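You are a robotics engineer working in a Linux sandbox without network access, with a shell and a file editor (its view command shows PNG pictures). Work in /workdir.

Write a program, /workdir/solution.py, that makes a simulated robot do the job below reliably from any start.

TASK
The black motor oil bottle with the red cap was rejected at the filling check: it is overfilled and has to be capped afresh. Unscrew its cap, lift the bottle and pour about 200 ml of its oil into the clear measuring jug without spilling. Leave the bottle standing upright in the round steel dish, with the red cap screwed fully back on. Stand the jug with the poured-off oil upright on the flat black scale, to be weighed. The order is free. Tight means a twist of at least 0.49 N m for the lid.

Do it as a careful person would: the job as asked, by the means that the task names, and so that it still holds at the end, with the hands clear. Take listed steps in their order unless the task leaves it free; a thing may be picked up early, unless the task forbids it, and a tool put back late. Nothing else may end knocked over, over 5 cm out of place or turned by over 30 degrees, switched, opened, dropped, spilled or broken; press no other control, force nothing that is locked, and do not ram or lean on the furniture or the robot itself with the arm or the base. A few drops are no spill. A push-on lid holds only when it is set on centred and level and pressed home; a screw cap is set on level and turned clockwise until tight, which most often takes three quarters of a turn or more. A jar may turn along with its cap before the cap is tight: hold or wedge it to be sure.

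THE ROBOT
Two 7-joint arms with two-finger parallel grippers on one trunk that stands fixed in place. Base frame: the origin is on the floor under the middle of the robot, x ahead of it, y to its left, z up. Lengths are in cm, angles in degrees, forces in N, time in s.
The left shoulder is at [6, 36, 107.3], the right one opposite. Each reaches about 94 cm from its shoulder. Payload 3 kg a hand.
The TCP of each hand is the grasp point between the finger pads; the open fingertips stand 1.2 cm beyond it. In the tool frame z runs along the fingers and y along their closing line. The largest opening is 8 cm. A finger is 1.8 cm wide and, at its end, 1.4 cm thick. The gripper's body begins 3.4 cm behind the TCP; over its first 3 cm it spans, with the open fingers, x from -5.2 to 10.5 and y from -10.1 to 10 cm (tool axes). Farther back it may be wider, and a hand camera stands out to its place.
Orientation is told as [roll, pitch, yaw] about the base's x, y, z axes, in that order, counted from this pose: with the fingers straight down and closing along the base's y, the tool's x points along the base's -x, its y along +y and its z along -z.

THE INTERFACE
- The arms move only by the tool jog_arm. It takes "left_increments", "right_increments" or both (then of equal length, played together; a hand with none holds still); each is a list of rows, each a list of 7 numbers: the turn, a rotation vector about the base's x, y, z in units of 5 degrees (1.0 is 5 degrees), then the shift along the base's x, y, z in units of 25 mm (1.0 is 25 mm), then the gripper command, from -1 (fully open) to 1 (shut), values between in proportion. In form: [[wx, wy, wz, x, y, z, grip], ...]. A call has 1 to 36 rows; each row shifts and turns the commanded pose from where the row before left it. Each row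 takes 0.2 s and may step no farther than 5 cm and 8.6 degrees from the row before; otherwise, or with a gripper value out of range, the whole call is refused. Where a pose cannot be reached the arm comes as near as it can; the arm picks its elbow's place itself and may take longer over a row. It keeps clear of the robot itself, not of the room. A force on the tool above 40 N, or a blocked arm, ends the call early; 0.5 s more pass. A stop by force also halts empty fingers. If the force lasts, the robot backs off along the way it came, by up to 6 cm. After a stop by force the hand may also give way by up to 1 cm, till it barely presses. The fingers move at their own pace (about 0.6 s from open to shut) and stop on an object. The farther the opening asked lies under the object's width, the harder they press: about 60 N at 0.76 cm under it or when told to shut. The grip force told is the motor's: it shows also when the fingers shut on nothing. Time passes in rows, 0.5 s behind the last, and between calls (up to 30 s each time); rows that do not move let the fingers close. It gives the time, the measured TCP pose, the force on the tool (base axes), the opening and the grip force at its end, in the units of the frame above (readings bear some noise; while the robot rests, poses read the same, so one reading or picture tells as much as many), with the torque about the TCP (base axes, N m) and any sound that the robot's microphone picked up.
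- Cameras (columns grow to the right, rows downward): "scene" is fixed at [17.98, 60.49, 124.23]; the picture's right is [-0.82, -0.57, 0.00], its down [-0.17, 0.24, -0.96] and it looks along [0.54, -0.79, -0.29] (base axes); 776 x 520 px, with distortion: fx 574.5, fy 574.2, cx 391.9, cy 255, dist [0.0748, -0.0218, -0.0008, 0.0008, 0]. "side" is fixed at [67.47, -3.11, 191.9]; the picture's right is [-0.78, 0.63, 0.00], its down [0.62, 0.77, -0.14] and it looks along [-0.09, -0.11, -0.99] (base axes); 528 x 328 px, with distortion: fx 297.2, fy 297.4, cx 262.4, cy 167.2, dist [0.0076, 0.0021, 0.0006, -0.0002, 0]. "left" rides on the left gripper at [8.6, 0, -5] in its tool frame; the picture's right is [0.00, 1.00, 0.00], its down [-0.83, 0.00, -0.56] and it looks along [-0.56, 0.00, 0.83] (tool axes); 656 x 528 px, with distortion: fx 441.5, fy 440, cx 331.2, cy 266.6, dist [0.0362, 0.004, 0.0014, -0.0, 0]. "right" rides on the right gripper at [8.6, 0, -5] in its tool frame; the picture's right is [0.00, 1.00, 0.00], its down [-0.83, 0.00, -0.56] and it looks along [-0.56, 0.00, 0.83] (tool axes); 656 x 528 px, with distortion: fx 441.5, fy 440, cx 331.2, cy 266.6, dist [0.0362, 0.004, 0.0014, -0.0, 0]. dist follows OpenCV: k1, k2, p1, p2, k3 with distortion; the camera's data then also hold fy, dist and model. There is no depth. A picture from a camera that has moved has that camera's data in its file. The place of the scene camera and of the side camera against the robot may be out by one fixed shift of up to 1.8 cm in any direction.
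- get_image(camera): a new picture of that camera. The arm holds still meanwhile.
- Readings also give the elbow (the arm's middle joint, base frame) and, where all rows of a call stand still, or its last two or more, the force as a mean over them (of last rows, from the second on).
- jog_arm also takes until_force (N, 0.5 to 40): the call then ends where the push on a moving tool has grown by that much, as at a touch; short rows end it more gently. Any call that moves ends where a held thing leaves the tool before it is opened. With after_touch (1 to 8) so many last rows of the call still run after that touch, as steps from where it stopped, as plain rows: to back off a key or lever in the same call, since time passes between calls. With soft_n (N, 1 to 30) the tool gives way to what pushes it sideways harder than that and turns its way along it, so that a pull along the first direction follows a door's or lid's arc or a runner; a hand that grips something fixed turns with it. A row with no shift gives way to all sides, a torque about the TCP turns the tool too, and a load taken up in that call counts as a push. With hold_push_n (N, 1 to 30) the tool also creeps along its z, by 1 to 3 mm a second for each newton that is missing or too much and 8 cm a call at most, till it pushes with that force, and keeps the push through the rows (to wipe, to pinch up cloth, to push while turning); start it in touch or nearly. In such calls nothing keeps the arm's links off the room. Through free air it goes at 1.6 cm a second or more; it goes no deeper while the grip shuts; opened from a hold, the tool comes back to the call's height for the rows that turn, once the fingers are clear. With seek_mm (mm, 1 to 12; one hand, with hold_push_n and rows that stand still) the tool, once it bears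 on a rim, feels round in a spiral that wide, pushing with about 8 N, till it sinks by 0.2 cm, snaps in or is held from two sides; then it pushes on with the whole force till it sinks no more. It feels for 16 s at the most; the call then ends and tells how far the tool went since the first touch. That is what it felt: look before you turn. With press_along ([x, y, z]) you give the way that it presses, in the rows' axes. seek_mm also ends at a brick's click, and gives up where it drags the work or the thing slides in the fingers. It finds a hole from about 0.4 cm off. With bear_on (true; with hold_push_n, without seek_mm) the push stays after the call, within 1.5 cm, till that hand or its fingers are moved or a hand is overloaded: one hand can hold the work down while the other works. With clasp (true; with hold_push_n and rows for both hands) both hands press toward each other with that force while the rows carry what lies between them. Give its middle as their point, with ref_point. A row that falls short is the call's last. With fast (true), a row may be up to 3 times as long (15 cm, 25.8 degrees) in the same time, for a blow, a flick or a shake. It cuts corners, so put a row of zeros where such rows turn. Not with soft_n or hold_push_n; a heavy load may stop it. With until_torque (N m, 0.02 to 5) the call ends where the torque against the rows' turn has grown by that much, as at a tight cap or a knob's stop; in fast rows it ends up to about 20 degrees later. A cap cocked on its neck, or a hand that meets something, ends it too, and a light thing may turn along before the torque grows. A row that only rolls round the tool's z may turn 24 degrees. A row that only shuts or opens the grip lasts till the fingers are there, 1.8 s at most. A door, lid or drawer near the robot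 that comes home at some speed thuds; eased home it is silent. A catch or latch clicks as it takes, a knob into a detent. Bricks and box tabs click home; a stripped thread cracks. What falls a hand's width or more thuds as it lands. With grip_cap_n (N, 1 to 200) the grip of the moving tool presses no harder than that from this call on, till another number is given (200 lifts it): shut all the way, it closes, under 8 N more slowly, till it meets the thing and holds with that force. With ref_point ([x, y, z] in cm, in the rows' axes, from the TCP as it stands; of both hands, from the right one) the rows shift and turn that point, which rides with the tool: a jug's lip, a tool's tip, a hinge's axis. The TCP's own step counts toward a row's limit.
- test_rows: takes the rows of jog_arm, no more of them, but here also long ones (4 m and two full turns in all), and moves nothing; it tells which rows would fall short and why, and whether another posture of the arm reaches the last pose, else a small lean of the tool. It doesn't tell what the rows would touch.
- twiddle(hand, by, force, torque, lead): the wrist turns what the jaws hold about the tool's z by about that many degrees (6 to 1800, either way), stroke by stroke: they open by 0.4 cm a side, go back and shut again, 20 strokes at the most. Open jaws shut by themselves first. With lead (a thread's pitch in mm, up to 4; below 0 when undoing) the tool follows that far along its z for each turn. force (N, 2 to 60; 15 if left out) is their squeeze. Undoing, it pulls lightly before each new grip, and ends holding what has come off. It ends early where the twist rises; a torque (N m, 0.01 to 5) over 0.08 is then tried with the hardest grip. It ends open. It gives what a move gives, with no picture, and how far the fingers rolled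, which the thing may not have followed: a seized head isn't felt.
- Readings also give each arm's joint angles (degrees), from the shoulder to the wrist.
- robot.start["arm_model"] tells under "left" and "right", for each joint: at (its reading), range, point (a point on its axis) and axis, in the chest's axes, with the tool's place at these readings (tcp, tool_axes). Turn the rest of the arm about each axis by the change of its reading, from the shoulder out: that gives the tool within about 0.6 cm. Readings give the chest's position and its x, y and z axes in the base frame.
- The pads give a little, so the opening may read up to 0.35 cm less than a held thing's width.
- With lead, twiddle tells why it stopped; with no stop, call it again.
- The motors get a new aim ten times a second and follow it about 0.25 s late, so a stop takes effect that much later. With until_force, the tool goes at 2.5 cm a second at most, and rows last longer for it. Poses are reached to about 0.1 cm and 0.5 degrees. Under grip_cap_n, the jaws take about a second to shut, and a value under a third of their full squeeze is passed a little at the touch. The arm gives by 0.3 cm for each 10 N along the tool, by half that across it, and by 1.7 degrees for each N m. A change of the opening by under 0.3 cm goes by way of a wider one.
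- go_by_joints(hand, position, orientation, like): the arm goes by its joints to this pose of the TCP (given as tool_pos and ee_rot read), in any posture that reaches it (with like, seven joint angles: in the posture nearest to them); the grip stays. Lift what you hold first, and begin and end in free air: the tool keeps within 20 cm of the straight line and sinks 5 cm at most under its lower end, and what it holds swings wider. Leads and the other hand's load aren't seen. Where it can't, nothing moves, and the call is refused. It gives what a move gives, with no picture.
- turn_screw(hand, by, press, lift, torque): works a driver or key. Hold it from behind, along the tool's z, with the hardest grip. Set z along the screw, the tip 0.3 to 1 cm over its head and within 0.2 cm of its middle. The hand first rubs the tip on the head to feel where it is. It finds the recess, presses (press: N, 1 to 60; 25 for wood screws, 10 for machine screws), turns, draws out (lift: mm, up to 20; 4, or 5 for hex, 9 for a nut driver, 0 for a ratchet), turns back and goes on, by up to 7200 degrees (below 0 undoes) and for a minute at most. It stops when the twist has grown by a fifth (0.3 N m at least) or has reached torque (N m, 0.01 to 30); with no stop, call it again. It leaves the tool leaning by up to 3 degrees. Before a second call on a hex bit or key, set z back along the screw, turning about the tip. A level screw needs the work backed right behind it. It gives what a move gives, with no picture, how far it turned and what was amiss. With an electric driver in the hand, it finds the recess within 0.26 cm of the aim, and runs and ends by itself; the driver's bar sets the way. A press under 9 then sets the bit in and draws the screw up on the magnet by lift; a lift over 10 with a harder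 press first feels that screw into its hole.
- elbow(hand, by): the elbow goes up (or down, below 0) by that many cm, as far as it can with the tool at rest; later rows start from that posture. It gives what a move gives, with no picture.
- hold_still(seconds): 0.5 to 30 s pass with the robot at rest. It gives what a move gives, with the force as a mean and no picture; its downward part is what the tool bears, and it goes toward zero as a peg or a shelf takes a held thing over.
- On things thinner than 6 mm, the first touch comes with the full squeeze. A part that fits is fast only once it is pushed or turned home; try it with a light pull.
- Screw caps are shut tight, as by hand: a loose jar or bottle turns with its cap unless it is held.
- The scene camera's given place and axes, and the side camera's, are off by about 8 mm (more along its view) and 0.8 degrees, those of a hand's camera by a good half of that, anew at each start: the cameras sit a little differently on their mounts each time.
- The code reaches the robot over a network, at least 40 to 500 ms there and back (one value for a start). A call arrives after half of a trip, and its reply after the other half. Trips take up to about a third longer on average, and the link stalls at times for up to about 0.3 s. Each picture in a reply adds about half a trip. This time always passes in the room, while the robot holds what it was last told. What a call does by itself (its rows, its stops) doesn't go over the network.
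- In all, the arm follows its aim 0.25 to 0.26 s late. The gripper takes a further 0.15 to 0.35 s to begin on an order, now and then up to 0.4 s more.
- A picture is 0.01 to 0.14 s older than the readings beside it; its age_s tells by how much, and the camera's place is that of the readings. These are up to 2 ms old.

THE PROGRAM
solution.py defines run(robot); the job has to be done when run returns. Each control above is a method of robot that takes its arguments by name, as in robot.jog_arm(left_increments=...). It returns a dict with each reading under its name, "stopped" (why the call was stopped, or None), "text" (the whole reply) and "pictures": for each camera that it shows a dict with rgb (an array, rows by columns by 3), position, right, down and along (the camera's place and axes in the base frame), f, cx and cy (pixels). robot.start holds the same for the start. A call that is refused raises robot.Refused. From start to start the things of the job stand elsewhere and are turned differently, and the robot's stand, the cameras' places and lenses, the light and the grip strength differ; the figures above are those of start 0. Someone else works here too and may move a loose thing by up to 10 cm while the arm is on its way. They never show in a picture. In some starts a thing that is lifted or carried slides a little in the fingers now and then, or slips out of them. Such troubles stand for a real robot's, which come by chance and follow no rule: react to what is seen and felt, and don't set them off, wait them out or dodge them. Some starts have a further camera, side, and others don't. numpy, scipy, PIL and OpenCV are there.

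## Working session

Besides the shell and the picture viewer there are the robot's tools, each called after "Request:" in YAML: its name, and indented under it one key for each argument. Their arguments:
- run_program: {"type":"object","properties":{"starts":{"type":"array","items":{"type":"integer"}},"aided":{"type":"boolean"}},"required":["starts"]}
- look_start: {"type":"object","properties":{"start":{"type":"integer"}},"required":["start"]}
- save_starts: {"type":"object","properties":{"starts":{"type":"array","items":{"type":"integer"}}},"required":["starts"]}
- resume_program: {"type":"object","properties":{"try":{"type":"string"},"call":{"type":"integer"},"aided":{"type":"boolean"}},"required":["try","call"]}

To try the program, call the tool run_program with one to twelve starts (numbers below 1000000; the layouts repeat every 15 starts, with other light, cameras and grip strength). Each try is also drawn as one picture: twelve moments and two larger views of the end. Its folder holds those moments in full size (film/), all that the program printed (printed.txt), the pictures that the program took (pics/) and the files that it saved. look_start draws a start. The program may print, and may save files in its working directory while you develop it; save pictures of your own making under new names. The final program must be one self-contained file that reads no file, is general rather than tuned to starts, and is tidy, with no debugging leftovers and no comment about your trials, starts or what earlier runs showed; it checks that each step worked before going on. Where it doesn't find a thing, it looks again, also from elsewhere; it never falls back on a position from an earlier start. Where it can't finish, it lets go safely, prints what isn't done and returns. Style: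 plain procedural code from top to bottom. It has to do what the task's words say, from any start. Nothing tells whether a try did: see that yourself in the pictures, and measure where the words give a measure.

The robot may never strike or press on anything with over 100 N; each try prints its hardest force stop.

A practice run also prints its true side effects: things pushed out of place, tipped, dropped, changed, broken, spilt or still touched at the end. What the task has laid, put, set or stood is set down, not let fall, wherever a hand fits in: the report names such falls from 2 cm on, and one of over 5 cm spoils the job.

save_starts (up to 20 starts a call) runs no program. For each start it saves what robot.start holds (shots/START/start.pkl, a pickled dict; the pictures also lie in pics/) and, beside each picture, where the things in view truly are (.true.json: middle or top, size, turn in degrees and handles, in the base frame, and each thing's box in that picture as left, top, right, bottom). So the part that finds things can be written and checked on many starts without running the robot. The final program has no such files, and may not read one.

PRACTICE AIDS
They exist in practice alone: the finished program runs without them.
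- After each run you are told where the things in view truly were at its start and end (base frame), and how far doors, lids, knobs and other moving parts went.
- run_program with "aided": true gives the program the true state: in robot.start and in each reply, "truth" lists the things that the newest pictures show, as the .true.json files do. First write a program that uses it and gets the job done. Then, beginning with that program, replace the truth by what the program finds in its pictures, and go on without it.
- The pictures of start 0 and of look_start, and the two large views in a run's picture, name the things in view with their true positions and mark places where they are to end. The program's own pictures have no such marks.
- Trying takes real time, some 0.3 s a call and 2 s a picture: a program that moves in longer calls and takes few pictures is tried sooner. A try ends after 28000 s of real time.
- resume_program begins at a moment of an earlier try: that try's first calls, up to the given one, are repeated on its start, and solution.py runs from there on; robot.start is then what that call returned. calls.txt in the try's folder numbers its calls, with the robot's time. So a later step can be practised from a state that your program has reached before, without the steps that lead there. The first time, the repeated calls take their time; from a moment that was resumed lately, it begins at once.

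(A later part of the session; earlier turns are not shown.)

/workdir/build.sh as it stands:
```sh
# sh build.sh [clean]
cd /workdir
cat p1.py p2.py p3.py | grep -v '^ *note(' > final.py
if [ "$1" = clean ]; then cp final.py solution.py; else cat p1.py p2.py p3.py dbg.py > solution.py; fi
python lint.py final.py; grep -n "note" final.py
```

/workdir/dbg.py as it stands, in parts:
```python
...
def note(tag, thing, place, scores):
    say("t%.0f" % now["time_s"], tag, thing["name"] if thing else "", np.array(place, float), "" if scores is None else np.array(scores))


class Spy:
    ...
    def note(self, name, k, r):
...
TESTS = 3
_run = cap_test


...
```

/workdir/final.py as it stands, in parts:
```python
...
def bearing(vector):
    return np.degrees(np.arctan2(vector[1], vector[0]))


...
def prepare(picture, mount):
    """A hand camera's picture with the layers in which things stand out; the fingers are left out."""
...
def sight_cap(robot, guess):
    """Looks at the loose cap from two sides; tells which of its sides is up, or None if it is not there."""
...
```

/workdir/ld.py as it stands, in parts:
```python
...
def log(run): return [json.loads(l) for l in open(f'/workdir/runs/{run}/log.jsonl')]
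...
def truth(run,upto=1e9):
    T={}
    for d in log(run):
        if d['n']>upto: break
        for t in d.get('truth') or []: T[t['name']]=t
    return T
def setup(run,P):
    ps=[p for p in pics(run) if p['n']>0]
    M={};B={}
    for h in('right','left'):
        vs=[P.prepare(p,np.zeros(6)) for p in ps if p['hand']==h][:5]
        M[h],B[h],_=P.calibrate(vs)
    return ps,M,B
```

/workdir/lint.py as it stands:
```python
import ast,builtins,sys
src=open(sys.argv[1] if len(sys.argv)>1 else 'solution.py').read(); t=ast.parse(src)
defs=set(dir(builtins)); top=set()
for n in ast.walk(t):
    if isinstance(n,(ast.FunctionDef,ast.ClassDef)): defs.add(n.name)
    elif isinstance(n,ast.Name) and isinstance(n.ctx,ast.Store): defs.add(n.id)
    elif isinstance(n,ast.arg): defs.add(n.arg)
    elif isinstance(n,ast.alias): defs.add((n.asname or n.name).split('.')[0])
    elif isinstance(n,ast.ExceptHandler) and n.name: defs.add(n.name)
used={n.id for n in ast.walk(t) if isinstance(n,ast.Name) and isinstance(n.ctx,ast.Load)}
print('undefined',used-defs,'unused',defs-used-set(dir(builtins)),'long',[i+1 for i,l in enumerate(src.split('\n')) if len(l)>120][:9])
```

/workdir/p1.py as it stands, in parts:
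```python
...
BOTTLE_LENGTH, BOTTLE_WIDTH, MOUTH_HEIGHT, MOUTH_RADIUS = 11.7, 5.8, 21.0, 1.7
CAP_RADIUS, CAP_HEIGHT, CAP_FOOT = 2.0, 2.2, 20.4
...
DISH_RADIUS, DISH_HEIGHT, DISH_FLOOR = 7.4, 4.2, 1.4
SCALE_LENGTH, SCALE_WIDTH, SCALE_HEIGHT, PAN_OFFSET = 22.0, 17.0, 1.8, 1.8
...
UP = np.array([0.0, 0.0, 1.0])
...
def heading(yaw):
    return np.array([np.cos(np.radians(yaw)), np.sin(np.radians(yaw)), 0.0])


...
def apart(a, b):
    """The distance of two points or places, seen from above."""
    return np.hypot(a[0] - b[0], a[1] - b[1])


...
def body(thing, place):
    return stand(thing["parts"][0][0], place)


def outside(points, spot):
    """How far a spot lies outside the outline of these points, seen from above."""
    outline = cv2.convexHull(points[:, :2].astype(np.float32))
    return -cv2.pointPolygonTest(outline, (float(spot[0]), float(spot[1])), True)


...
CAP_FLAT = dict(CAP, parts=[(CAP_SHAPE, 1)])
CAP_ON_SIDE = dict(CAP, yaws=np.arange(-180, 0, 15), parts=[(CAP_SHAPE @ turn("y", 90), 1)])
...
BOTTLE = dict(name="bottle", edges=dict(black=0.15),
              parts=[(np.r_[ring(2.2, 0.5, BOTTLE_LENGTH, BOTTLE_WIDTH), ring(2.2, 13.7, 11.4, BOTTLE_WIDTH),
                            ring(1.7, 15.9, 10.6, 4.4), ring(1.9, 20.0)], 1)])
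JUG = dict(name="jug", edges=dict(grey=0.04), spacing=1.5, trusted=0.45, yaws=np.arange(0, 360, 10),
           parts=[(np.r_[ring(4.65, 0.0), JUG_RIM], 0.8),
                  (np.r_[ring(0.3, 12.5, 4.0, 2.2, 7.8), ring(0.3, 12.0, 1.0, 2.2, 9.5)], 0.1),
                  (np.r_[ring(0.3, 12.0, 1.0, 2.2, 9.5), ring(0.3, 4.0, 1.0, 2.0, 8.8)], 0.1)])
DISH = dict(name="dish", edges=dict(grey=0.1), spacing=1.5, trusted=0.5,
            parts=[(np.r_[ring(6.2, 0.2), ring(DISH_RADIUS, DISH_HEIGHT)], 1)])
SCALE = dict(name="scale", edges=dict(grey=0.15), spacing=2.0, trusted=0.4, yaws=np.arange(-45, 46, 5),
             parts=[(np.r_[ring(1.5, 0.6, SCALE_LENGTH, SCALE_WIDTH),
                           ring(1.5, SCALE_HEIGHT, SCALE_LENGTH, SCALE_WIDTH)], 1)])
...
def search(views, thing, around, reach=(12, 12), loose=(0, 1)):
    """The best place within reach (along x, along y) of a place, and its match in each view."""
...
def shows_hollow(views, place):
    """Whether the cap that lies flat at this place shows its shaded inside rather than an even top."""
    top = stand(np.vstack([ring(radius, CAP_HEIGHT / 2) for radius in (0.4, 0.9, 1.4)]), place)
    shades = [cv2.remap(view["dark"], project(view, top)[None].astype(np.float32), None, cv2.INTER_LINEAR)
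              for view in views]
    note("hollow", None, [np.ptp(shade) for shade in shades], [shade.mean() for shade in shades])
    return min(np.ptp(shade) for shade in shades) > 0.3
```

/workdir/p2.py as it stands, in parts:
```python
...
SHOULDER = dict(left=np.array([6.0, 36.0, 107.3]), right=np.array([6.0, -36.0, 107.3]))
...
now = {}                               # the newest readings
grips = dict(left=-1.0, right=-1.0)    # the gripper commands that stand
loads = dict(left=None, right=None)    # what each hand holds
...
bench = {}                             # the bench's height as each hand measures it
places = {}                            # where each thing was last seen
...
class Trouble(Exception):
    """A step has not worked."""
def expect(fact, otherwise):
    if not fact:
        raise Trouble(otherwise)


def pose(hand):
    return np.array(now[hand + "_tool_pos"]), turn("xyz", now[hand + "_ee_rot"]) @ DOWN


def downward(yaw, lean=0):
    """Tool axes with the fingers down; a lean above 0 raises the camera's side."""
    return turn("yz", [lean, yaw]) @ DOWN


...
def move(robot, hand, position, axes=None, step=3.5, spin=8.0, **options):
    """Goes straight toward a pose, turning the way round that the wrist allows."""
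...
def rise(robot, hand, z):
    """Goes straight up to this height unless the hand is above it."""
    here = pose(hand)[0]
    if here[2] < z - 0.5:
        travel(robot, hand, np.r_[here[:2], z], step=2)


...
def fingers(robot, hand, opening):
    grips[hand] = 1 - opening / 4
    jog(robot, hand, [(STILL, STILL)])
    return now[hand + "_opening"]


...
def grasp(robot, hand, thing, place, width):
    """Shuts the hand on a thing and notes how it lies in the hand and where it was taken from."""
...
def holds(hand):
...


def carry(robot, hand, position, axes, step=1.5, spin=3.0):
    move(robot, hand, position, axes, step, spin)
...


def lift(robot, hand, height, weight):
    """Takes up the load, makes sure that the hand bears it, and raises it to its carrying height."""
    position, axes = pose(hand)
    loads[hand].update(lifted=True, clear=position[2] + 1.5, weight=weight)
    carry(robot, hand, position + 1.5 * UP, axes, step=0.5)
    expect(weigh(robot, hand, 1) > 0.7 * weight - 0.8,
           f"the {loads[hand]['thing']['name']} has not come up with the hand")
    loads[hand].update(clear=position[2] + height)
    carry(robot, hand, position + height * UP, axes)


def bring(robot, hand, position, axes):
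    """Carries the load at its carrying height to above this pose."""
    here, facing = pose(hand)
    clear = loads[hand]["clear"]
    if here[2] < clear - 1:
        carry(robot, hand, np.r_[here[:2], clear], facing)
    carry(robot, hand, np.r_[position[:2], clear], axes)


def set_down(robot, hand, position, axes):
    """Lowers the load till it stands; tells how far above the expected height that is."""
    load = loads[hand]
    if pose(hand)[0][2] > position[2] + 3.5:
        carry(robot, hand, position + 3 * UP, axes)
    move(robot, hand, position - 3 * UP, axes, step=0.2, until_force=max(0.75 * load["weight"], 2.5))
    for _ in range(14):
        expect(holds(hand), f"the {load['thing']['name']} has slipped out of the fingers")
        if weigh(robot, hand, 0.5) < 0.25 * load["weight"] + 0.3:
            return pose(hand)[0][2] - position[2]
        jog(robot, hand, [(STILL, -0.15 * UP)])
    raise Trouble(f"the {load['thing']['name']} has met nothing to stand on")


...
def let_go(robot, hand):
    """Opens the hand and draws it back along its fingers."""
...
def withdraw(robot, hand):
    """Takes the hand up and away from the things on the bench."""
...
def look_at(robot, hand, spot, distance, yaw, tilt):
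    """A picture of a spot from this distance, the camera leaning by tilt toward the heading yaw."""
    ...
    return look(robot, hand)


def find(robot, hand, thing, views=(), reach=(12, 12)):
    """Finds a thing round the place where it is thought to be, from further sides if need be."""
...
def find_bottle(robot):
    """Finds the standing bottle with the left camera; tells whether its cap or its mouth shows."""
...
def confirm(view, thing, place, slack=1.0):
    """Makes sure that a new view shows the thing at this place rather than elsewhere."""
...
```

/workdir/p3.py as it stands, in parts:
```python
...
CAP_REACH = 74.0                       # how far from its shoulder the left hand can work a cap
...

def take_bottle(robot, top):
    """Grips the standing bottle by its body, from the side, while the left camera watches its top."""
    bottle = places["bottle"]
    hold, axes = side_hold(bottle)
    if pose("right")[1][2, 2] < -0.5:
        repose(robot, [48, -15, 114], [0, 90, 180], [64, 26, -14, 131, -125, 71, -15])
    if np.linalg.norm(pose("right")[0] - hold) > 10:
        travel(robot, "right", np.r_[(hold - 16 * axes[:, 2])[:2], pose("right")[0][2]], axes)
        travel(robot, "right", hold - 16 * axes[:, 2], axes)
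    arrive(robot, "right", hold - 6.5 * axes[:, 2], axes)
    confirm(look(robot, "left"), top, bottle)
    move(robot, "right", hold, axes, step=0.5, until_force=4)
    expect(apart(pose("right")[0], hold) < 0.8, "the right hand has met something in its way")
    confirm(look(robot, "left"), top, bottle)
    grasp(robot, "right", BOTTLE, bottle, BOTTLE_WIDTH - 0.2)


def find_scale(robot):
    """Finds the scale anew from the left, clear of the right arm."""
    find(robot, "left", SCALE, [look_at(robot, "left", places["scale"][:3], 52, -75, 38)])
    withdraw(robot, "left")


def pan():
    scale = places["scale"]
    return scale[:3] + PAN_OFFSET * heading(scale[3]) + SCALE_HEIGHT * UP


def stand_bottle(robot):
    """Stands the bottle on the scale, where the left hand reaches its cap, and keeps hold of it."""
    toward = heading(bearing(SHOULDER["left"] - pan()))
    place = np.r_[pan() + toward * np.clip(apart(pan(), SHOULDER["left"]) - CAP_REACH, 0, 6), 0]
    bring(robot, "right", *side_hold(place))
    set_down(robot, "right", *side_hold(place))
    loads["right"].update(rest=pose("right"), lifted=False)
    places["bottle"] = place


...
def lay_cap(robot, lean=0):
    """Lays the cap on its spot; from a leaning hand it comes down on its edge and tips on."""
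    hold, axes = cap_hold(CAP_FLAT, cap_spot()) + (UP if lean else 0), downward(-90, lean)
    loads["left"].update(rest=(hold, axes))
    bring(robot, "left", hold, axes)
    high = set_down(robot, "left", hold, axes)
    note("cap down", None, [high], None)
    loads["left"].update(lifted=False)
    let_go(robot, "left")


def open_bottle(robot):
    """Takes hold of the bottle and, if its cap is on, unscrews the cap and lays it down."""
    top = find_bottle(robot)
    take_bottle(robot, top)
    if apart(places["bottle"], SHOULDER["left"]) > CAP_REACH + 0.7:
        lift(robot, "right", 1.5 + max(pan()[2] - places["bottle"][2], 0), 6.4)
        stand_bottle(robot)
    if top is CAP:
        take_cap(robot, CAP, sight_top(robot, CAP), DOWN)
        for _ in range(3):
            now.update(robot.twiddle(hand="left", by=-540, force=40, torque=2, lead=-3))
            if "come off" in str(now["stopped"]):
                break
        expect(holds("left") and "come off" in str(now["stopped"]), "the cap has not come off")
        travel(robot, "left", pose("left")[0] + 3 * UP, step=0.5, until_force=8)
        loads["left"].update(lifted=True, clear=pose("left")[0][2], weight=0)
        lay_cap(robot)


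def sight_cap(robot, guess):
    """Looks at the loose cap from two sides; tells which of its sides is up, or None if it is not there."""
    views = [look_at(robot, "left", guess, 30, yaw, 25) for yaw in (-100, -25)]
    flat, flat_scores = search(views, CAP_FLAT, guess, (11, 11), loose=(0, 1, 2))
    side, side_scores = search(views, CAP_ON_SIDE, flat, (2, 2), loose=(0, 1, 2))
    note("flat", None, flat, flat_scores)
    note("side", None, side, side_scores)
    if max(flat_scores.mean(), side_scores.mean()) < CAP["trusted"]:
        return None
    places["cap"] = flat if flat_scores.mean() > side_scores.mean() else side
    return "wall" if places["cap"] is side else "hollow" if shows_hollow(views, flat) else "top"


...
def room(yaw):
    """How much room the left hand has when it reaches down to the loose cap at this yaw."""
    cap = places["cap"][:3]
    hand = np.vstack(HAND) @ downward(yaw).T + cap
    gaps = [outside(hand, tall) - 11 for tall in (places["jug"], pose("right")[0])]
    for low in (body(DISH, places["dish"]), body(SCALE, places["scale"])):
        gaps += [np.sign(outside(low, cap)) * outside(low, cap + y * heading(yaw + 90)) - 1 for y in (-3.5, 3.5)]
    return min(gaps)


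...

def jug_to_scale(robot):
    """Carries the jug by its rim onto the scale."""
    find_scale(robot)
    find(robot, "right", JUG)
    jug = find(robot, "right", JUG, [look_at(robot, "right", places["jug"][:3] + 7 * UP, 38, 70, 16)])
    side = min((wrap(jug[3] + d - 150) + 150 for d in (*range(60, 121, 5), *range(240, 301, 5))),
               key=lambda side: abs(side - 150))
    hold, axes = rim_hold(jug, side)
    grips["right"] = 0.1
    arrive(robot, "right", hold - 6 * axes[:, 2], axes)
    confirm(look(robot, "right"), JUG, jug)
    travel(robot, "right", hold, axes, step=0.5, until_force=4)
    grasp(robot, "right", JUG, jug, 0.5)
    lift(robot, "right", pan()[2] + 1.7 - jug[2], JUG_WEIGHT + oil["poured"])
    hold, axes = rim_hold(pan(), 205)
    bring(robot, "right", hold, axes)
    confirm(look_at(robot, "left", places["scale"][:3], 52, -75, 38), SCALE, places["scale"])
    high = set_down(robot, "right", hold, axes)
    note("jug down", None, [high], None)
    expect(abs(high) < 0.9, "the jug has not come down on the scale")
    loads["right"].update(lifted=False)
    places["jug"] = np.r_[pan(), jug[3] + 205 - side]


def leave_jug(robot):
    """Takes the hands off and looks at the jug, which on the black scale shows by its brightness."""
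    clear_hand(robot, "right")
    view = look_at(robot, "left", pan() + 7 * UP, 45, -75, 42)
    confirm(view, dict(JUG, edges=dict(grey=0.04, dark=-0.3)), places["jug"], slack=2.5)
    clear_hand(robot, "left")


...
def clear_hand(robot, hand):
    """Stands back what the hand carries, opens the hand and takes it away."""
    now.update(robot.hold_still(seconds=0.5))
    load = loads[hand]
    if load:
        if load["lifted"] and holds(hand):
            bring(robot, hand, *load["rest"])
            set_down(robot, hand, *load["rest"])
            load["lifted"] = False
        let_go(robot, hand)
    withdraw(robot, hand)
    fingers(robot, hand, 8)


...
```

```bash
cd /workdir; cp p1.py v/p1_017.py; cp p2.py v/p2_017.py; cp p3.py v/p3_017.py
python - <<'EOF'
import re
def sub(path, old, new):
    s = open(path).read()
    assert s.count(old) == 1, (path, old[:60], s.count(old))
    open(path, "w").write(s.replace(old, new))

sub("p1.py", "for shade in shades) > 0.3", "for shade in shades) > 0.6")
sub("p1.py", '''DISH = dict(name="dish"''', '''JUG_ON_SCALE = dict(JUG, edges=dict(grey=0.04, dark=-0.3))
DISH = dict(name="dish"''')

sub("p2.py", '''clear=position[2] + 1.5, weight=weight)''', '''clear=position[2] + height, weight=weight)''')
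sub("p2.py", '''    loads[hand].update(clear=position[2] + height)
''', '')
sub("p2.py", '''    clear = loads[hand]["clear"]
    if here[2] < clear - 1:''', '''    clear = loads[hand]["clear"] if apart(here, position) > 1 else here[2]
    if here[2] < clear - 1:''')
sub("p2.py", '''    if pose(hand)[0][2] > position[2] + 3.5:
        carry(robot, hand, position + 3 * UP, axes)
    move(robot, hand, position - 3 * UP, axes, step=0.2, until_force=max(0.75 * load["weight"], 2.5))
''', '''    if pose(hand)[0][2] > position[2] + 3:
        move(robot, hand, position + 2.5 * UP, axes, step=0.5, until_force=4)
    if holds(hand):
        move(robot, hand, position - 3 * UP, axes, step=0.2, until_force=max(0.75 * load["weight"], 2.5))
''')
sub("p2.py", '''def downward(yaw, lean=0):''', '''def support(spot):
    """The height at which a thing stands at this spot."""
    for thing, height in ((DISH, DISH_FLOOR), (SCALE, SCALE_HEIGHT)):
        if outside(body(thing, places[thing["name"]]), spot) < 0:
            return bench["left"] + height
    return bench["left"]


def downward(yaw, lean=0):''')

sub("p3.py", '''def take_bottle(robot, top):
    """Grips the standing bottle by its body, from the side, while the left camera watches its top."""
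    bottle = places["bottle"]
''', '''def take_bottle(robot):
    """Grips the standing bottle from the side while the left camera watches; tells what its top is."""
    top = find_bottle(robot)
    bottle = places["bottle"]
''')
sub("p3.py", '''    grasp(robot, "right", BOTTLE, bottle, BOTTLE_WIDTH - 0.2)
''', '''    grasp(robot, "right", BOTTLE, bottle, BOTTLE_WIDTH - 0.2)
    return top
''')
sub("p3.py", '''where the left hand reaches its cap, and keeps hold of it."""''', '''where the left hand reaches its cap."""''')
sub("p3.py", '''    loads["right"].update(rest=pose("right"), lifted=False)
    places["bottle"] = place
''', '''    loads["right"].update(lifted=False)
    places["bottle"] = place
    let_go(robot, "right")
''')
sub("p3.py", '''    loads["left"].update(rest=(hold, axes))
    bring(robot, "left", hold, axes)
    high = set_down(robot, "left", hold, axes)
    note("cap down", None, [high], None)
    loads["left"].update(lifted=False)
    let_go(robot, "left")
''', '''    load = dict(loads["left"], rest=(hold, axes))
    loads["left"].update(load)
    bring(robot, "left", hold, axes)
    high = set_down(robot, "left", hold, axes)
    note("cap down", None, [high], None)
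    loads["left"].update(lifted=False)
    let_go(robot, "left")
    if fingers(robot, "left", 0) > 1:
        loads["left"] = load
        raise Trouble("the cap has clung to a finger")
    grips["left"] = -1.0
''')
sub("p3.py", '''    top = find_bottle(robot)
    take_bottle(robot, top)
    if apart(places["bottle"], SHOULDER["left"]) > CAP_REACH + 0.7:
        lift(robot, "right", 1.5 + max(pan()[2] - places["bottle"][2], 0), 6.4)
        stand_bottle(robot)
''', '''    top = take_bottle(robot)
    if apart(places["bottle"], SHOULDER["left"]) > CAP_REACH + 0.7:
        lift(robot, "right", 1.5 + max(pan()[2] - places["bottle"][2], 0), 6.4)
        stand_bottle(robot)
        take_bottle(robot)
''')
sub("p3.py", '''    flat, flat_scores = search(views, CAP_FLAT, guess, (11, 11), loose=(0, 1, 2))
    side, side_scores = search(views, CAP_ON_SIDE, flat, (2, 2), loose=(0, 1, 2))
''', '''    x, y = search(views, CAP_FLAT, guess, (11, 11), loose=(0, 1, 2))[0][:2]
    flat, flat_scores = search(views, CAP_FLAT, [x, y, support((x, y)) + CAP_HEIGHT / 2, 0], (2, 2))
    side, side_scores = search(views, CAP_ON_SIDE, [x, y, support((x, y)) + CAP_RADIUS, 0], (2, 2))
''')
sub("p3.py", '''        gaps += [np.sign(outside(low, cap)) * outside(low, cap + y * heading(yaw + 90)) - 1 for y in (-3.5, 3.5)]
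''', '''        if low[:, 2].max() > cap[2] - 0.5:
            gaps += [np.sign(outside(low, cap)) * outside(low, cap + y * heading(yaw + 90)) - 1 for y in (-3.5, 3.5)]
''')
sub("p3.py", '''        withdraw(robot, "left")
        stand_bottle(robot)
    rise(robot, "left", 114)
''', '''        withdraw(robot, "left")
        stand_bottle(robot)
        take_bottle(robot)
    rise(robot, "left", 114)
''')
sub("p3.py", '''    stand_bottle(robot)
    let_go(robot, "right")


# ---------------------------------------------------------------- capping''', '''    stand_bottle(robot)


# ---------------------------------------------------------------- capping''')
sub("p3.py", '''    find_scale(robot)
    find(robot, "right", JUG)
    jug = find''', '''    find_scale(robot)
    if on_scale(places["jug"]):
        return
    find(robot, "right", JUG)
    jug = find''')
sub("p3.py", '''def jug_to_scale(robot):''', '''def on_scale(jug):
    return outside(body(SCALE, places["scale"]), jug) < -4


def jug_to_scale(robot):''')
sub("p3.py", '''    """Takes the hands off and looks at the jug, which on the black scale shows by its brightness."""
    clear_hand(robot, "right")
    view = look_at(robot, "left", pan() + 7 * UP, 45, -75, 42)
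    confirm(view, dict(JUG, edges=dict(grey=0.04, dark=-0.3)), places["jug"], slack=2.5)
''', '''    """Takes the hands off and looks whether the jug stands on the scale."""
    clear_hand(robot, "right")
    jug = find(robot, "left", JUG_ON_SCALE, [look_at(robot, "left", pan() + 7 * UP, 45, -75, 42)])
    expect(on_scale(jug), "the jug does not stand on the scale")
''')
sub("p3.py", '''    if load:
        if load["lifted"] and holds(hand):
            bring(robot, hand, *load["rest"])
            set_down(robot, hand, *load["rest"])
            load["lifted"] = False
        let_go(robot, hand)
''', '''    if load and load["lifted"]:
        if now[hand + "_opening"] > 0.25:
            load["width"] = now[hand + "_opening"]
            bring(robot, hand, *load["rest"])
            set_down(robot, hand, *load["rest"])
        else:
            position, axes = pose(hand)
            spot = position + axes @ load["shape"].mean(0)
            places[load["thing"]["name"]] = np.r_[spot[:2], support(spot), 0]
        load["lifted"] = False
    if load:
        let_go(robot, hand)
''')
sub("dbg.py", "_run = cap_test\n", "")
EOF
sh build.sh; ls runs; ls runs/016_start108 | head; grep -n "confirm jug\|find jug" runs/016_start108/notes.txt
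```

```text
undefined set() unused {'run', '_'} long []
356:    """Shuts the hand on a thing and notes how it lies in the hand and where it was taken from."""
002_start0
003_start0
004_start0
005_start0
006_start0
007_start0
009_start1
009_start12
009_start13
009_start14
009_start2
009_start3
009_start4
009_start5
009_start6
009_start7
009_start8
009_start9
010_start3
010_start7
010_start9
011_start20
011_start21
011_start22
011_start23
011_start24
011_start25
011_start26
011_start27
011_start28
011_start29
011_start30
011_start31
012_start32
012_start33
012_start34
012_start36
012_start37
012_start39
013_start32
014_start32
015_start40
015_start41
015_start42
015_start43
015_start44
015_start45
015_start46
015_start47
016_start108
016_start109
016_start110
016_start111
017_start49
017_start50
017_start54
calls.txt
film
film.png
log.jsonl
notes.txt
pics
printed.txt
solution.py
1:t21 find jug [ 72.73 -16.66  80.19 297.6 ] [0.83 0.59 0.57 0.43 0.67]
11:t192 confirm jug [-0.41  0.87  0.    0.  ] [0.55 0.58]
12:t199 confirm jug [-0.3   0.75  0.    0.  ] [0.31 0.32]
57:t499 find jug [ 72.64 -16.59  80.19 295.9 ] [0.84]
58:t504 find jug [ 72.59 -16.6   80.19 296.94] [0.71]
59:t511 confirm jug [-0.24 -0.07  0.    0.  ] [0.34 0.35]
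64:t559 confirm jug [-0.01  0.31  0.    0.  ] [0.8  0.81]
```

```bash
cd /workdir; cat ld.py; echo ------; cat t16.py; echo ------; ls runs/017_start49/pics | wc -l; grep -n "flat\|side \|hollow" runs/017_start49/notes.txt | head -12; cat mock.py | head -60
```

```text
import json,glob,numpy as np,cv2,os
def log(run): return [json.loads(l) for l in open(f'/workdir/runs/{run}/log.jsonl')]
def pics(run):
    out=[]
    for f in sorted(glob.glob(f'/workdir/runs/{run}/pics/*.png'),key=lambda f:int(os.path.basename(f).split('_')[0])):
        n,h=os.path.basename(f)[:-4].split('_')
        if h not in('left','right'): continue
        d=json.load(open(f[:-4]+'.json')); d={k:(np.array(v) if isinstance(v,list) else v) for k,v in d.items()}
        d.update(rgb=cv2.imread(f)[...,::-1].copy(),n=int(n),hand=h); out.append(d)
    return out
def truth(run,upto=1e9):
    T={}
    for d in log(run):
        if d['n']>upto: break
        for t in d.get('truth') or []: T[t['name']]=t
    return T
def setup(run,P):
    ps=[p for p in pics(run) if p['n']>0]
    M={};B={}
    for h in('right','left'):
        vs=[P.prepare(p,np.zeros(6)) for p in ps if p['hand']==h][:5]
        M[h],B[h],_=P.calibrate(vs)
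    return ps,M,B
------
import ld,numpy as np,cv2,sys,pickle
src=open('p1.py').read()+open('p2.py').read(); P=type(sys)('P'); exec(src,P.__dict__)
outs=[]
for run in ('016_start109','016_start110'):
    ps,M,B=ld.setup(run,P); pickle.dump((M,B),open(f'v/M_{run}.pkl','wb'))
    xs=np.arange(105,48,-0.125); ys=np.arange(90,-70,-0.125); X,Y=np.meshgrid(xs,ys,indexing='ij')
    pts=np.c_[X.ravel(),Y.ravel(),np.full(X.size,80.2)]; out=np.zeros(X.shape+(3,),np.uint8); bestd=np.full(X.shape,1e9)
    for p in ps[:10]:
        v=P.prepare(p,M[p['hand']]); uv=P.project(v,pts).reshape(X.shape+(2,)).astype(np.float32)
        ok=cv2.remap(v['free'],uv[...,0],uv[...,1],cv2.INTER_NEAREST)>0
        d=np.linalg.norm(pts-v['position'],axis=1).reshape(X.shape); ok&=(d<bestd)&((pts-v['position'])@v['along']).reshape(X.shape).__gt__(20)
        out[ok]=cv2.remap(p['rgb'],uv[...,0],uv[...,1],cv2.INTER_LINEAR)[ok]; bestd[ok]=d[ok]
    out=out[...,::-1].copy()
    for y in range(-60,90,10): cv2.putText(out,str(y),(int((90-y)*8)-8,450),0,.45,(0,255,255),1); cv2.line(out,(int((90-y)*8),425),(int((90-y)*8),435),(0,255,255))
    for x in range(60,105,10): cv2.putText(out,'-'+str(x),(0,int((105-x)*8)+4),0,.45,(0,255,255),1)
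    outs.append(out)
cv2.imwrite('v/ortho.png',np.vstack(outs))
------
148
30:t200 flat  [70.98 52.6  81.35  0.04] [0.97 0.95]
31:t200 side  [ 71.07  52.57  81.28 -34.97] [0.74 0.67]
32:t200 hollow  [0.1  0.19] [-5.62 -6.02]
42:t248 flat  [70.93 53.17 82.08  0.04] [0.72 0.62]
43:t248 side  [ 70.94  52.94  82.15 -89.43] [0.99 0.98]
52:t294 flat  [70.22 42.58 81.64  0.04] [0.62 0.97]
53:t294 side  [ 70.19  42.65  81.2  -61.64] [0.63 0.97]
63:t339 flat  [71.28 54.54 81.74  0.04] [0.98 0.97]
64:t339 side  [ 71.27  54.45  81.64 -72.16] [0.72 0.61]
65:t339 hollow  [1.14 2.01] [-4.51 -4.76]
75:t387 flat  [70.8  52.4  81.89  0.04] [0.75 0.56]
76:t387 side  [ 70.83  53.06  82.28 -91.25] [0.99 0.98]
import pickle,numpy as np,json,glob
from scipy.spatial.transform import Rotation as Rot
class Mock:
    class Refused(Exception): pass
    def __init__(s,n=0):
        s.start=pickle.load(open(f'/workdir/shots/{n}/start.pkl','rb')); T={}
        for f in glob.glob(f'/workdir/shots/{n}/pics/*.true.json'):
            for t in json.load(open(f))['things']: T[t['name']]=t
        s.start['truth']=list(T.values()); s.s={k:v for k,v in s.start.items() if k not in('pictures','truth','arm_model')}
    def jog_arm(s,**k):
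        for h in('left','right'):
            for r in k.get(h+'_increments',[]):
                json.dumps(r); assert np.linalg.norm(r[:3])*5<=8.6 and np.linalg.norm(r[3:6])*2.5<=5 and abs(r[6])<=1,r
                s.s[h+'_tool_pos']=list(np.array(s.s[h+'_tool_pos'])+2.5*np.array(r[3:6]))
                s.s[h+'_ee_rot']=list((Rot.from_rotvec(5*np.array(r[:3]),degrees=True)*Rot.from_euler('xyz',s.s[h+'_ee_rot'],degrees=True)).as_euler('xyz',degrees=True))
        return dict(s.s)
    def hold_still(s,seconds): return dict(s.s)
    def go_by_joints(s,hand,position,orientation,like=None):
        json.dumps([position,orientation,like]); s.s[hand+'_tool_pos']=position; s.s[hand+'_ee_rot']=orientation; return dict(s.s)
    def get_image(s,camera): return dict(pictures={camera:s.start['pictures'][camera]},truth=s.start['truth'],text='',stopped=None)
```

```bash
cd /workdir; cat > t17.py <<'EOF'
import ld,numpy as np,sys
np.set_printoptions(precision=2,suppress=True,linewidth=170)
src=open('final.py').read(); P=type(sys)('P'); exec(src,P.__dict__)
for run in ('017_start49','017_start50','017_start54'):
    ps,M,B=ld.setup(run,P); P.bench.update(B); L=ld.log(run)
    T=ld.truth(run,30)
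    P.places['dish']=np.r_[T['steel parts dish']['centre'][:2],B['left'],0]; P.places['scale']=np.r_[T['parts scale']['centre'][:2],B['left'],0]
    ps=[p for p in ps if p['hand']=='left']
    for a,b in zip(ps,ps[1:]):
        ya,yb=(P.bearing(p['along']) for p in (a,b)); ta=np.degrees(np.arccos(-a['along'][2]))
        if abs(ya+100)<4 and abs(yb+25)<4 and abs(ta-25)<2:
            views=[P.prepare(p,M['left']) for p in (a,b)]; it=iter(views)
            guess=np.r_[a['position']+30*a['along'],0]
            P.look_at=lambda *k: next(it)
            got=[]; s0=P.search
            def spy(*k,**kw): r=s0(*k,**kw); got.append(r[1].mean()); return r
            P.search=spy; up=P.sight_cap(None,guess); P.search=s0
            t=ld.truth(run,b['n'])['lid']
            print(run[-2:],b['n'],up,np.array(got),'err',(P.places['cap'][:3]-t['centre']) if up else '', 'true',np.array(t['centre']),t.get('tilt'))
EOF
time python t17.py
```

```text
49 114 top [0.96 0.96 0.6 ] err [ 0.05 -0.26 -0.52] true [70.9 52.9 82. ] 90
49 143 wall [0.67 0.62 0.99] err [ 0.71 10.41  1.28] true [70.2 42.6 81.1] 180
49 172 hollow [0.79 0.79 0.69] err [ -1.05 -12.01   0.38] true [71.3 54.5 81.1] 180
49 200 hollow [0.98 0.97 0.67] err [ 0.61  1.38 -2.12] true [70.7 53.1 83.6] 90
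49 227 wall [0.65 0.63 0.98] err [0.   1.09 1.28] true [70.8 52.  81.1] 0
49 254 top [0.96 0.96 0.6 ] err [-3.91 23.95 -1.02] true [74.7 28.1 82.5] 0
49 260 top [0.96 0.96 0.63] err [-3.92 23.94 -1.02] true [74.7 28.1 82.5] 0
49 281 None [0.02 0.02 0.02] err  true [71.  52.6 81.1] 0
49 297 top [0.83 0.84 0.65] err [  3.51 -24.46   0.28] true [71.1 52.5 82.6] 0
49 323 top [0.96 0.96 0.59] err [-4.7  52.7  -1.42] true [75.7 -0.1 82.9] 180
49 330 top [0.96 0.96 0.69] err [-4.69 52.6  -2.82] true [75.7  0.  84.3] 180
49 350 None [0.02 0.02 0.02] err  true [70.9 52.7 81.1] 180
49 365 hollow [0.98 0.98 0.64] err [  4.59 -52.97   1.28] true [71.  52.8 82. ] 90
49 392 hollow [0.98 0.98 0.65] err [-0.05  0.41  0.38] true [71.  52.2 81.1] 0
49 418 wall [0.65 0.64 0.98] err [-0.04  0.66  1.28] true [71.  52.2 81.1] 0
49 444 top [0.96 0.96 0.62] err [ -2.82  50.34 -22.52] true [ 73.8   1.9 104. ] 8
49 459 top [0.96 0.96 0.69] err [ -2.85  50.44 -22.52] true [ 73.8   1.8 104. ] 8
54 103 top [0.96 0.96 0.58] err [ 0.05 -0.24 -0.74] true [61.1 53.4 82. ] 90
54 132 wall [0.67 0.61 0.99] err [-0.21  1.03  1.06] true [61.3 52.5 81.1] 180
54 160 hollow [0.98 0.97 0.72] err [ 0.66 -0.64 -0.74] true [60.7 53.1 82. ] 90
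54 188 wall [0.67 0.64 0.98] err [-0.47  0.36  1.06] true [61.2 52.8 81.1] 0
54 215 top [0.96 0.96 0.69] err [-6.67 20.4  -1.24] true [67.9 32.5 82.5] 180
54 222 top [0.96 0.96 0.57] err [-6.68 20.4  -1.24] true [67.9 32.5 82.5] 180
54 242 None [0.02 0.02 0.03] err  true [67.9 32.5 82.5] 180
54 258 hollow [0.8  0.8  0.62] err [-0.08 -0.06  0.16] true [67.9 32.5 82.5] 180
54 275 None [0.03 0.03 0.03] err  true [61.2 53.3 81.1] 180
54 290 hollow [0.8  0.79 0.63] err [  6.84 -21.14  -2.24] true [61.  53.6 84.9] 102
54 317 hollow [0.98 0.98 0.65] err [ 0.18 -0.22 -0.74] true [61.  53.5 82. ] 34
54 344 wall [0.69 0.66 0.99] err [ -0.82  -0.24 -17.64] true [61.3 53.3 99.8] 0
54 370 top [0.96 0.96 0.68] err [-13.9   51.68 -26.84] true [ 75.    1.8 108.1] 14
54 376 top [0.96 0.96 0.69] err [-14.2   49.49  -1.64] true [75.3  4.  82.9] 1
54 396 None [0.17 0.17 0.19] err  true [75.4  4.2 82.9] 0
54 422 None [0.03 0.03 0.03] err  true [75.4  4.2 82.9] 0
54 438 top [0.94 0.94 0.63] err [0.01 0.06 0.16] true [75.4  4.2 82.9] 0
54 456 None [0.03 0.03 0.03] err  true [75.4  4.2 82.9] 0
54 470 None [0.03 0.03 0.03] err  true [75.4  4.2 82.9] 0
54 486 top [0.94 0.94 0.59] err [-0.    0.04  0.16] true [75.4  4.2 82.9] 0
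real	0m59.520s
user	1m1.320s
sys	0m1.628s
```

```bash
cd /workdir; sh build.sh; tail -12 solution.py; nproc
```

```text
undefined set() unused {'_', 'run'} long []
356:    """Shuts the hand on a thing and notes how it lies in the hand and where it was taken from."""
    ready_cap(robot); set_cap_on(robot); tighten(robot); let_go(robot, "left"); let_go(robot, "right")


TESTS = 3


def run(robot):
    if QUICK:
        globals()["run_oil"] = lambda robot, poured: globals().update(PORTION=-1)
        _w = weigh; globals()["weigh"] = lambda robot, hand, seconds: _w(robot, hand, min(seconds, 3))
    np.set_printoptions(precision=2, suppress=True, linewidth=170)
    _run(Spy(robot)); print("CLOCK", round(time.time() - _T0), now["time_s"])
2
```

Request:
run_program:
  starts: [112,113,114,115]

```text
start 112: the program ran to its end; ended at 635 s after 316 calls; force stops 0; side effects: none; picture: runs/018_start112/film.png
truly, at the start (base frame, cm): motor oil bottle middle [77.0, 0.0, 92.9], turned 0.0 degrees; measuring jug middle [74.7, -49.5, 87.2], turned -124.0 degrees; parts dish top [74.3, 20.5, 81.4], turned -109.0 degrees; parts scale pan top [76.8, 0.0, 81.8], turned -90.0 degrees; lid middle [77.0, 0.0, 103.3], turned 0.0 degrees; parts scale tare button middle [66.4, -5.5, 81.9], slid to -0.0 (shut 0.0, open 0.2); steel parts dish middle [74.3, 20.5, 82.1], turned -109.0 degrees; parts scale middle [75.0, 0.0, 80.9], turned -90.0 degrees
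truly, at the end (base frame, cm): motor oil bottle middle [74.1, 20.8, 92.5], turned 0.0 degrees; measuring jug middle [77.2, -1.9, 89.0], turned -74.0 degrees; parts dish top [74.3, 20.5, 81.4], turned -108.0 degrees; parts scale pan top [76.8, 0.0, 81.8], turned -90.0 degrees; lid middle [74.1, 20.8, 103.0], turned 162.0 degrees; steel parts dish middle [74.3, 20.5, 82.1], turned -108.0 degrees
truly, parts that move: parts scale tare button slides from 0 (shut) to 2 (open) mm: -0 at the start, -0 to -0 on the way, -0 at the end; crankshaft turns from 0 (shut) to 360 (open) degrees: 0 at the start, 0 to 0 on the way, 0 at the end; battery pack latch turns from 0 (shut) to 14 (open) degrees: -0 at the start, -0 to -0 on the way, -0 at the end; rear axle turns from 0 (shut) to 360 (open) degrees: 0 at the start, 0 to 0 on the way, 0 at the end; engine spark plug turns from 0 (shut) to 360 (open) degrees: 0 at the start, 0 to 0 on the way, 0 at the end; centre stand turns from 85 (shut) to 0 (open) degrees: -0 at the start, -0 to -0 on the way, -0 at the end; pliers handle turns from -3 (shut) to 28 (open) degrees: -0 at the start, -0 to -0 on the way, -0 at the end
Done: about 209 ml poured.
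CLOCK 2474 634.6

start 113: the program ran to its end; ended at 631 s after 318 calls; force stops 0; side effects: none; picture: runs/018_start113/film.png
truly, at the start (base frame, cm): motor oil bottle middle [72.0, 0.0, 92.9], turned 0.0 degrees; measuring jug middle [67.9, -28.1, 87.2], turned 95.0 degrees; parts dish top [67.6, 22.2, 81.4], turned 69.0 degrees; parts scale pan top [71.8, 0.0, 81.8], turned -90.0 degrees; lid middle [72.0, 0.0, 103.3], turned 0.0 degrees; steel parts dish middle [67.6, 22.2, 82.1], turned 69.0 degrees
truly, at the end (base frame, cm): motor oil bottle middle [67.7, 22.0, 92.5], turned -1.0 degrees; measuring jug middle [70.7, 0.3, 89.0], turned 149.0 degrees; parts dish top [67.6, 22.2, 81.4], turned 69.0 degrees; parts scale pan top [71.8, 0.0, 81.8], turned -90.0 degrees; lid middle [67.7, 22.0, 103.0], turned 174.0 degrees; steel parts dish middle [67.6, 22.2, 82.1], turned 69.0 degrees
truly, parts that move: parts scale tare button slides from 0 (shut) to 2 (open) mm: -0 at the start, -0 to -0 on the way, -0 at the end; crankshaft turns from 0 (shut) to 360 (open) degrees: 0 at the start, 0 to 0 on the way, 0 at the end; battery pack latch turns from 0 (shut) to 14 (open) degrees: -0 at the start, -0 to -0 on the way, -0 at the end
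Done: about 203 ml poured.
CLOCK 2478 631.0

start 114: the program ran to its end; ended at 651 s after 287 calls; force stops 0; side effects: none; picture: runs/018_start114/film.png
truly, at the start (base frame, cm): motor oil bottle middle [67.0, 5.0, 92.9], turned 0.0 degrees; measuring jug middle [60.5, -43.6, 87.2], turned -11.0 degrees; parts dish top [64.0, 32.2, 81.4], turned -88.0 degrees; parts scale pan top [66.8, 5.0, 81.8], turned -90.0 degrees; lid middle [67.0, 5.0, 103.3], turned 0.0 degrees; steel parts dish middle [64.0, 32.2, 82.1], turned -88.0 degrees; parts scale middle [65.0, 5.0, 80.9], turned -90.0 degrees; parts scale tare button middle [56.4, -0.5, 81.9], slid to -0.0 (shut 0.0, open 0.2)
truly, at the end (base frame, cm): motor oil bottle middle [63.8, 32.3, 92.5], turned -1.0 degrees; measuring jug middle [67.1, 5.9, 89.0], turned 81.0 degrees; parts dish top [64.0, 32.2, 81.4], turned -88.0 degrees; parts scale pan top [66.8, 5.0, 81.8], turned -90.0 degrees; lid middle [63.8, 32.3, 103.0], turned 161.0 degrees; steel parts dish middle [64.0, 32.2, 82.1], turned -88.0 degrees
truly, parts that move: parts scale tare button slides from 0 (shut) to 2 (open) mm: -0 at the start, -0 to -0 on the way, -0 at the end; crankshaft turns from 0 (shut) to 360 (open) degrees: 0 at the start, 0 to 0 on the way, 0 at the end; battery pack latch turns from 0 (shut) to 14 (open) degrees: -0 at the start, -0 to -0 on the way, -0 at the end; engine spark plug turns from 0 (shut) to 360 (open) degrees: 0 at the start, 0 to 0 on the way, 0 at the end; centre stand turns from 85 (shut) to 0 (open) degrees: -0 at the start, -0 to -0 on the way, -0 at the end
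Done: about 199 ml poured.
CLOCK 2561 651.1

start 115: the program ran to its end; ended at 618 s after 294 calls; force stops 0; side effects: none; picture: runs/018_start115/film.png
truly, at the start (base frame, cm): motor oil bottle middle [72.0, 5.0, 92.9], turned 0.0 degrees; measuring jug middle [68.9, -33.9, 87.2], turned -2.0 degrees; parts dish top [72.3, 24.0, 81.4], turned -102.0 degrees; parts scale pan top [71.8, 5.0, 81.8], turned -90.0 degrees; lid middle [72.0, 5.0, 103.3], turned 0.0 degrees; steel parts dish middle [72.3, 24.0, 82.1], turned -102.0 degrees; parts scale middle [70.0, 5.0, 80.9], turned -90.0 degrees; parts scale tare button middle [61.4, -0.5, 81.9], slid to -0.0 (shut 0.0, open 0.2)
truly, at the end (base frame, cm): motor oil bottle middle [72.1, 23.9, 92.5], turned 2.0 degrees; measuring jug middle [72.1, 6.3, 89.0], turned 81.0 degrees; parts dish top [72.3, 24.0, 81.4], turned -102.0 degrees; parts scale pan top [71.8, 5.0, 81.8], turned -90.0 degrees; lid middle [72.1, 23.9, 103.0], turned 163.0 degrees; steel parts dish middle [72.3, 24.0, 82.1], turned -102.0 degrees
truly, parts that move: parts scale tare button slides from 0 (shut) to 2 (open) mm: -0 at the start, -0 to -0 on the way, -0 at the end; crankshaft turns from 0 (shut) to 360 (open) degrees: 0 at the start, 0 to 0 on the way, 0 at the end; battery pack latch turns from 0 (shut) to 14 (open) degrees: -0 at the start, -0 to -0 on the way, -0 at the end
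Done: about 205 ml poured.
CLOCK 2447 618.2
```

```bash
cd /workdir; cp final.py v/final_018.py; cat runs/018_start112/notes.txt | grep -v "pour  " | cut -c1-170; for s in 113 114 115; do echo == $s; grep -E "poured|TROUBLE|touch|seek|tight|down|lever|SOUND|SHORT" runs/018_start$s/notes.txt | cut -c1-170; done
```

```text
t18 find jug [ 75.56 -48.3   80.18 236.69] [0.4  0.8  0.46 0.64 0.92]
t46 find dish [74.19 20.52 80.    0.  ] [0.82 0.79 0.85 0.86 0.84]
t46 find scale [74.97 -0.26 80.   -0.27] [0.21 0.47 0.58 0.64 0.62]
   [32] SHORT ['left hand out of reach, approached as far as the arm can: row 12 (row 12: the arm is stretched; short by 0.7 cm and 4.0 degrees)']
t58 find_bottle cap [77.02  0.01 81.9  -0.27] [0.99 0.91]
t58 bottle bottle [77.02  0.01 81.9   0.76] [0.51 0.36]
t71 confirm cap [ 0.08 -0.07  0.    0.  ] [0.92 0.91]
t76 confirm cap [ 0.08 -0.08  0.    0.  ] [0.92 0.91]
   [53 t86] stop jog_arm stopped in row 11 (right hand): the force on the tool changed by as much as was asked; the commanded pose now lies on the row's line, as far alon
t95 ease  [-0.07 -0.04 -0.01] 
t106 find_bottle cap [72.08  2.2  81.86  0.  ] [0.99 0.91]
t106 bottle bottle [72.08  2.2  81.86  0.99] [0.44 0.31]
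t110 confirm cap [ 0.07 -0.06  0.    0.  ] [0.91 0.91]
t114 confirm cap [ 0.07 -0.07  0.    0.  ] [0.91 0.91]
t124 sight cap [72.11  2.17 81.79  0.99] [0.59 0.95]
t129 confirm cap [-0.04  0.13  0.    0.  ] [0.7  0.68]
   [89 t167] stop twiddle it has come off its thread and is still held
   [95 t197] stop jog_arm stopped in row 16 (left hand): the force on the tool changed by as much as was asked; the commanded pose now lies on the row's line, as far alon
t198 cap down  [0.05] 
t203 ease  [-0.1  -0.04 -0.04] 
t259 confirm jug [-0.09  0.97  0.    0.  ] [0.56 0.57]
   [115] SHORT ['right hand out of reach, approached as far as the arm can: row 5 (row 5: the arm would meet the other arm; short by 0.4 cm and 0.0 degrees)']
t264 confirm jug [-0.16  0.95  0.    0.  ] [0.26 0.28]
t264 lever  [-0.11] 
   [118] SHORT ['right hand out of reach, approached as far as the arm can: row 1 (row 1: the arm would meet the other arm; short by 0.6 cm and 2.0 degrees)']
t329 poured  [  8.35   1.78 208.56] 
t340 find scale [74.97 -0.44 80.   -0.01] [0.68]
   [154 t363] stop jog_arm stopped in row 16 (right hand): the force on the tool changed by as much as was asked; the commanded pose now lies on the row's line, as far al
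t373 ease  [ 0.19 -0.06 -0.07] 
t384 find_bottle cap [76.47 -5.3  81.93  0.  ] [0.   0.28]
t384 find_bottle bottle's mouth [72.1   2.01 81.87  0.  ] [0.99 0.99]
t384 bottle bottle [72.1   2.01 81.87 -1.33] [0.53 0.37]
t388 confirm bottle's mouth [-0.01  0.04  0.    0.  ] [0.99 0.99]
t393 confirm bottle's mouth [-0.01  0.04  0.    0.  ] [0.99 0.99]
t404 flat  [70.81 41.39 81.1   0.  ] [0.98 0.94]
t404 side  [ 70.33  42.04  82.   -51.82] [0.63 0.54]
t404 hollow  [0.1  0.17] [-5.58 -6.12]
t415 sight bottle's mouth [72.1   1.82 81.88 -1.33] [0.56 1.  ]
t423 confirm cap [ 0.1  -0.15  0.    0.  ] [0.96 0.97]
   [205 t451] stop jog_arm stopped in row 12 (left hand): the force on the tool changed by as much as was asked; the commanded pose now lies on the row's line, as far alo
t451 touch  [-0.07 -0.02  1.76] 
   [206 t453] stop jog_arm stopped in row 3 (left hand): the force on the tool changed by as much as was asked; the commanded pose now lies on the row's line, as far alon
t453 touch  [-0.06 -0.02  1.75] 
   [207 t460] stop jog_arm stopped in row 5 (left hand): it sank and bears again, or is held from two sides; the commanded pose is now the measured one
t460 seek  [-0.02  0.21  0.25] 
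   [208 t466] stop jog_arm stopped in row 31 (left hand): the torque grew by the amount asked; the commanded pose is now the measured one
t475 tight  [239.4   72.04   1.99 103.55  12.     0.69   0.7    0.77] 
t482 ease  [-0.02  0.03 -0.07] 
t492 ease  [-0.05  0.18 -0.12] 
t512 find dish [74.2  20.52 80.    0.  ] [0.83]
t519 find_bottle cap [72.11  1.91 81.88 -1.33] [0.99 0.91]
t519 bottle bottle [72.11  1.91 81.88 -0.29] [0.45 0.34]
t524 confirm cap [0.02 0.08 0.   0.  ] [0.69 0.67]
t536 confirm dish [0.16 0.18 0.   0.  ] [0.3  0.31]
   [258 t542] stop jog_arm stopped in row 16 (left hand): the force on the tool changed by as much as was asked; the commanded pose now lies on the row's line, as far alo
t545 dish down  [0.06] 
t551 ease  [ 0.14 -0.08  0.06] 
t562 find_bottle cap [74.16 20.85 81.59 -0.29] [0.98 0.91]
t562 bottle bottle [74.16 20.85 81.59 -1.2 ] [0.41 0.4 ]
t565 find scale [75.07 -0.32 80.    0.64] [0.53]
t572 find jug [ 75.47 -48.36  80.18 237.53] [0.86]
t576 find jug [ 75.52 -48.36  80.18 236.66] [0.81]
t582 confirm jug [-0.13  0.01  0.    0.  ] [0.37 0.37]
t602 confirm scale [ 0.   -0.12  0.    0.  ] [0.44 0.44]
   [297 t605] stop jog_arm stopped in row 10 (right hand): the force on the tool changed by as much as was asked; the commanded pose now lies on the row's line, as far al
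t608 jug down  [0.3] 
t616 ease  [-0.09  0.27  0.13] 
t629 find jug [ 76.78  -0.37  81.8  285.96] [0.89]
== 113
t197 cap down  [0.15] 
t262 lever  [-0.14] 
t325 poured  [  8.35   1.73 202.7 ] 
t447 touch  [-0.03 -0.    1.73] 
t449 touch  [-0.02 -0.    1.73] 
t453 seek  [0.01 0.08 0.17] 
t470 tight  [239.4   70.71  -0.01 103.51  12.     0.66   0.71   0.75] 
t543 dish down  [0.27] 
t605 jug down  [0.21] 
== 114
t173 cap down  [-0.01] 
t244 lever  [-0.15] 
t309 poured  [  8.36   1.7  199.19] 
t444 touch  [0.08 0.08 1.83] 
t447 touch  [-0.02  0.05  0.27] 
t466 tight  [240.2   66.43   4.51 103.54  12.     0.65   0.69   0.76] 
t549 dish down  [0.05] 
t621 jug down  [0.22] 
== 115
t164 cap down  [-0.08] 
t230 lever  [-0.15] 
t294 poured  [  8.32   1.75 205.05] 
t417 touch  [-0.    0.01  1.99] 
t419 touch  [ 0.03 -0.04  1.99] 
t426 seek  [0.01 0.34 0.46] 
t443 tight  [238.4   71.81   4.61 103.71  12.     0.69   0.7    0.73] 
t518 dish down  [0.01] 
t591 jug down  [-0.13] 
```

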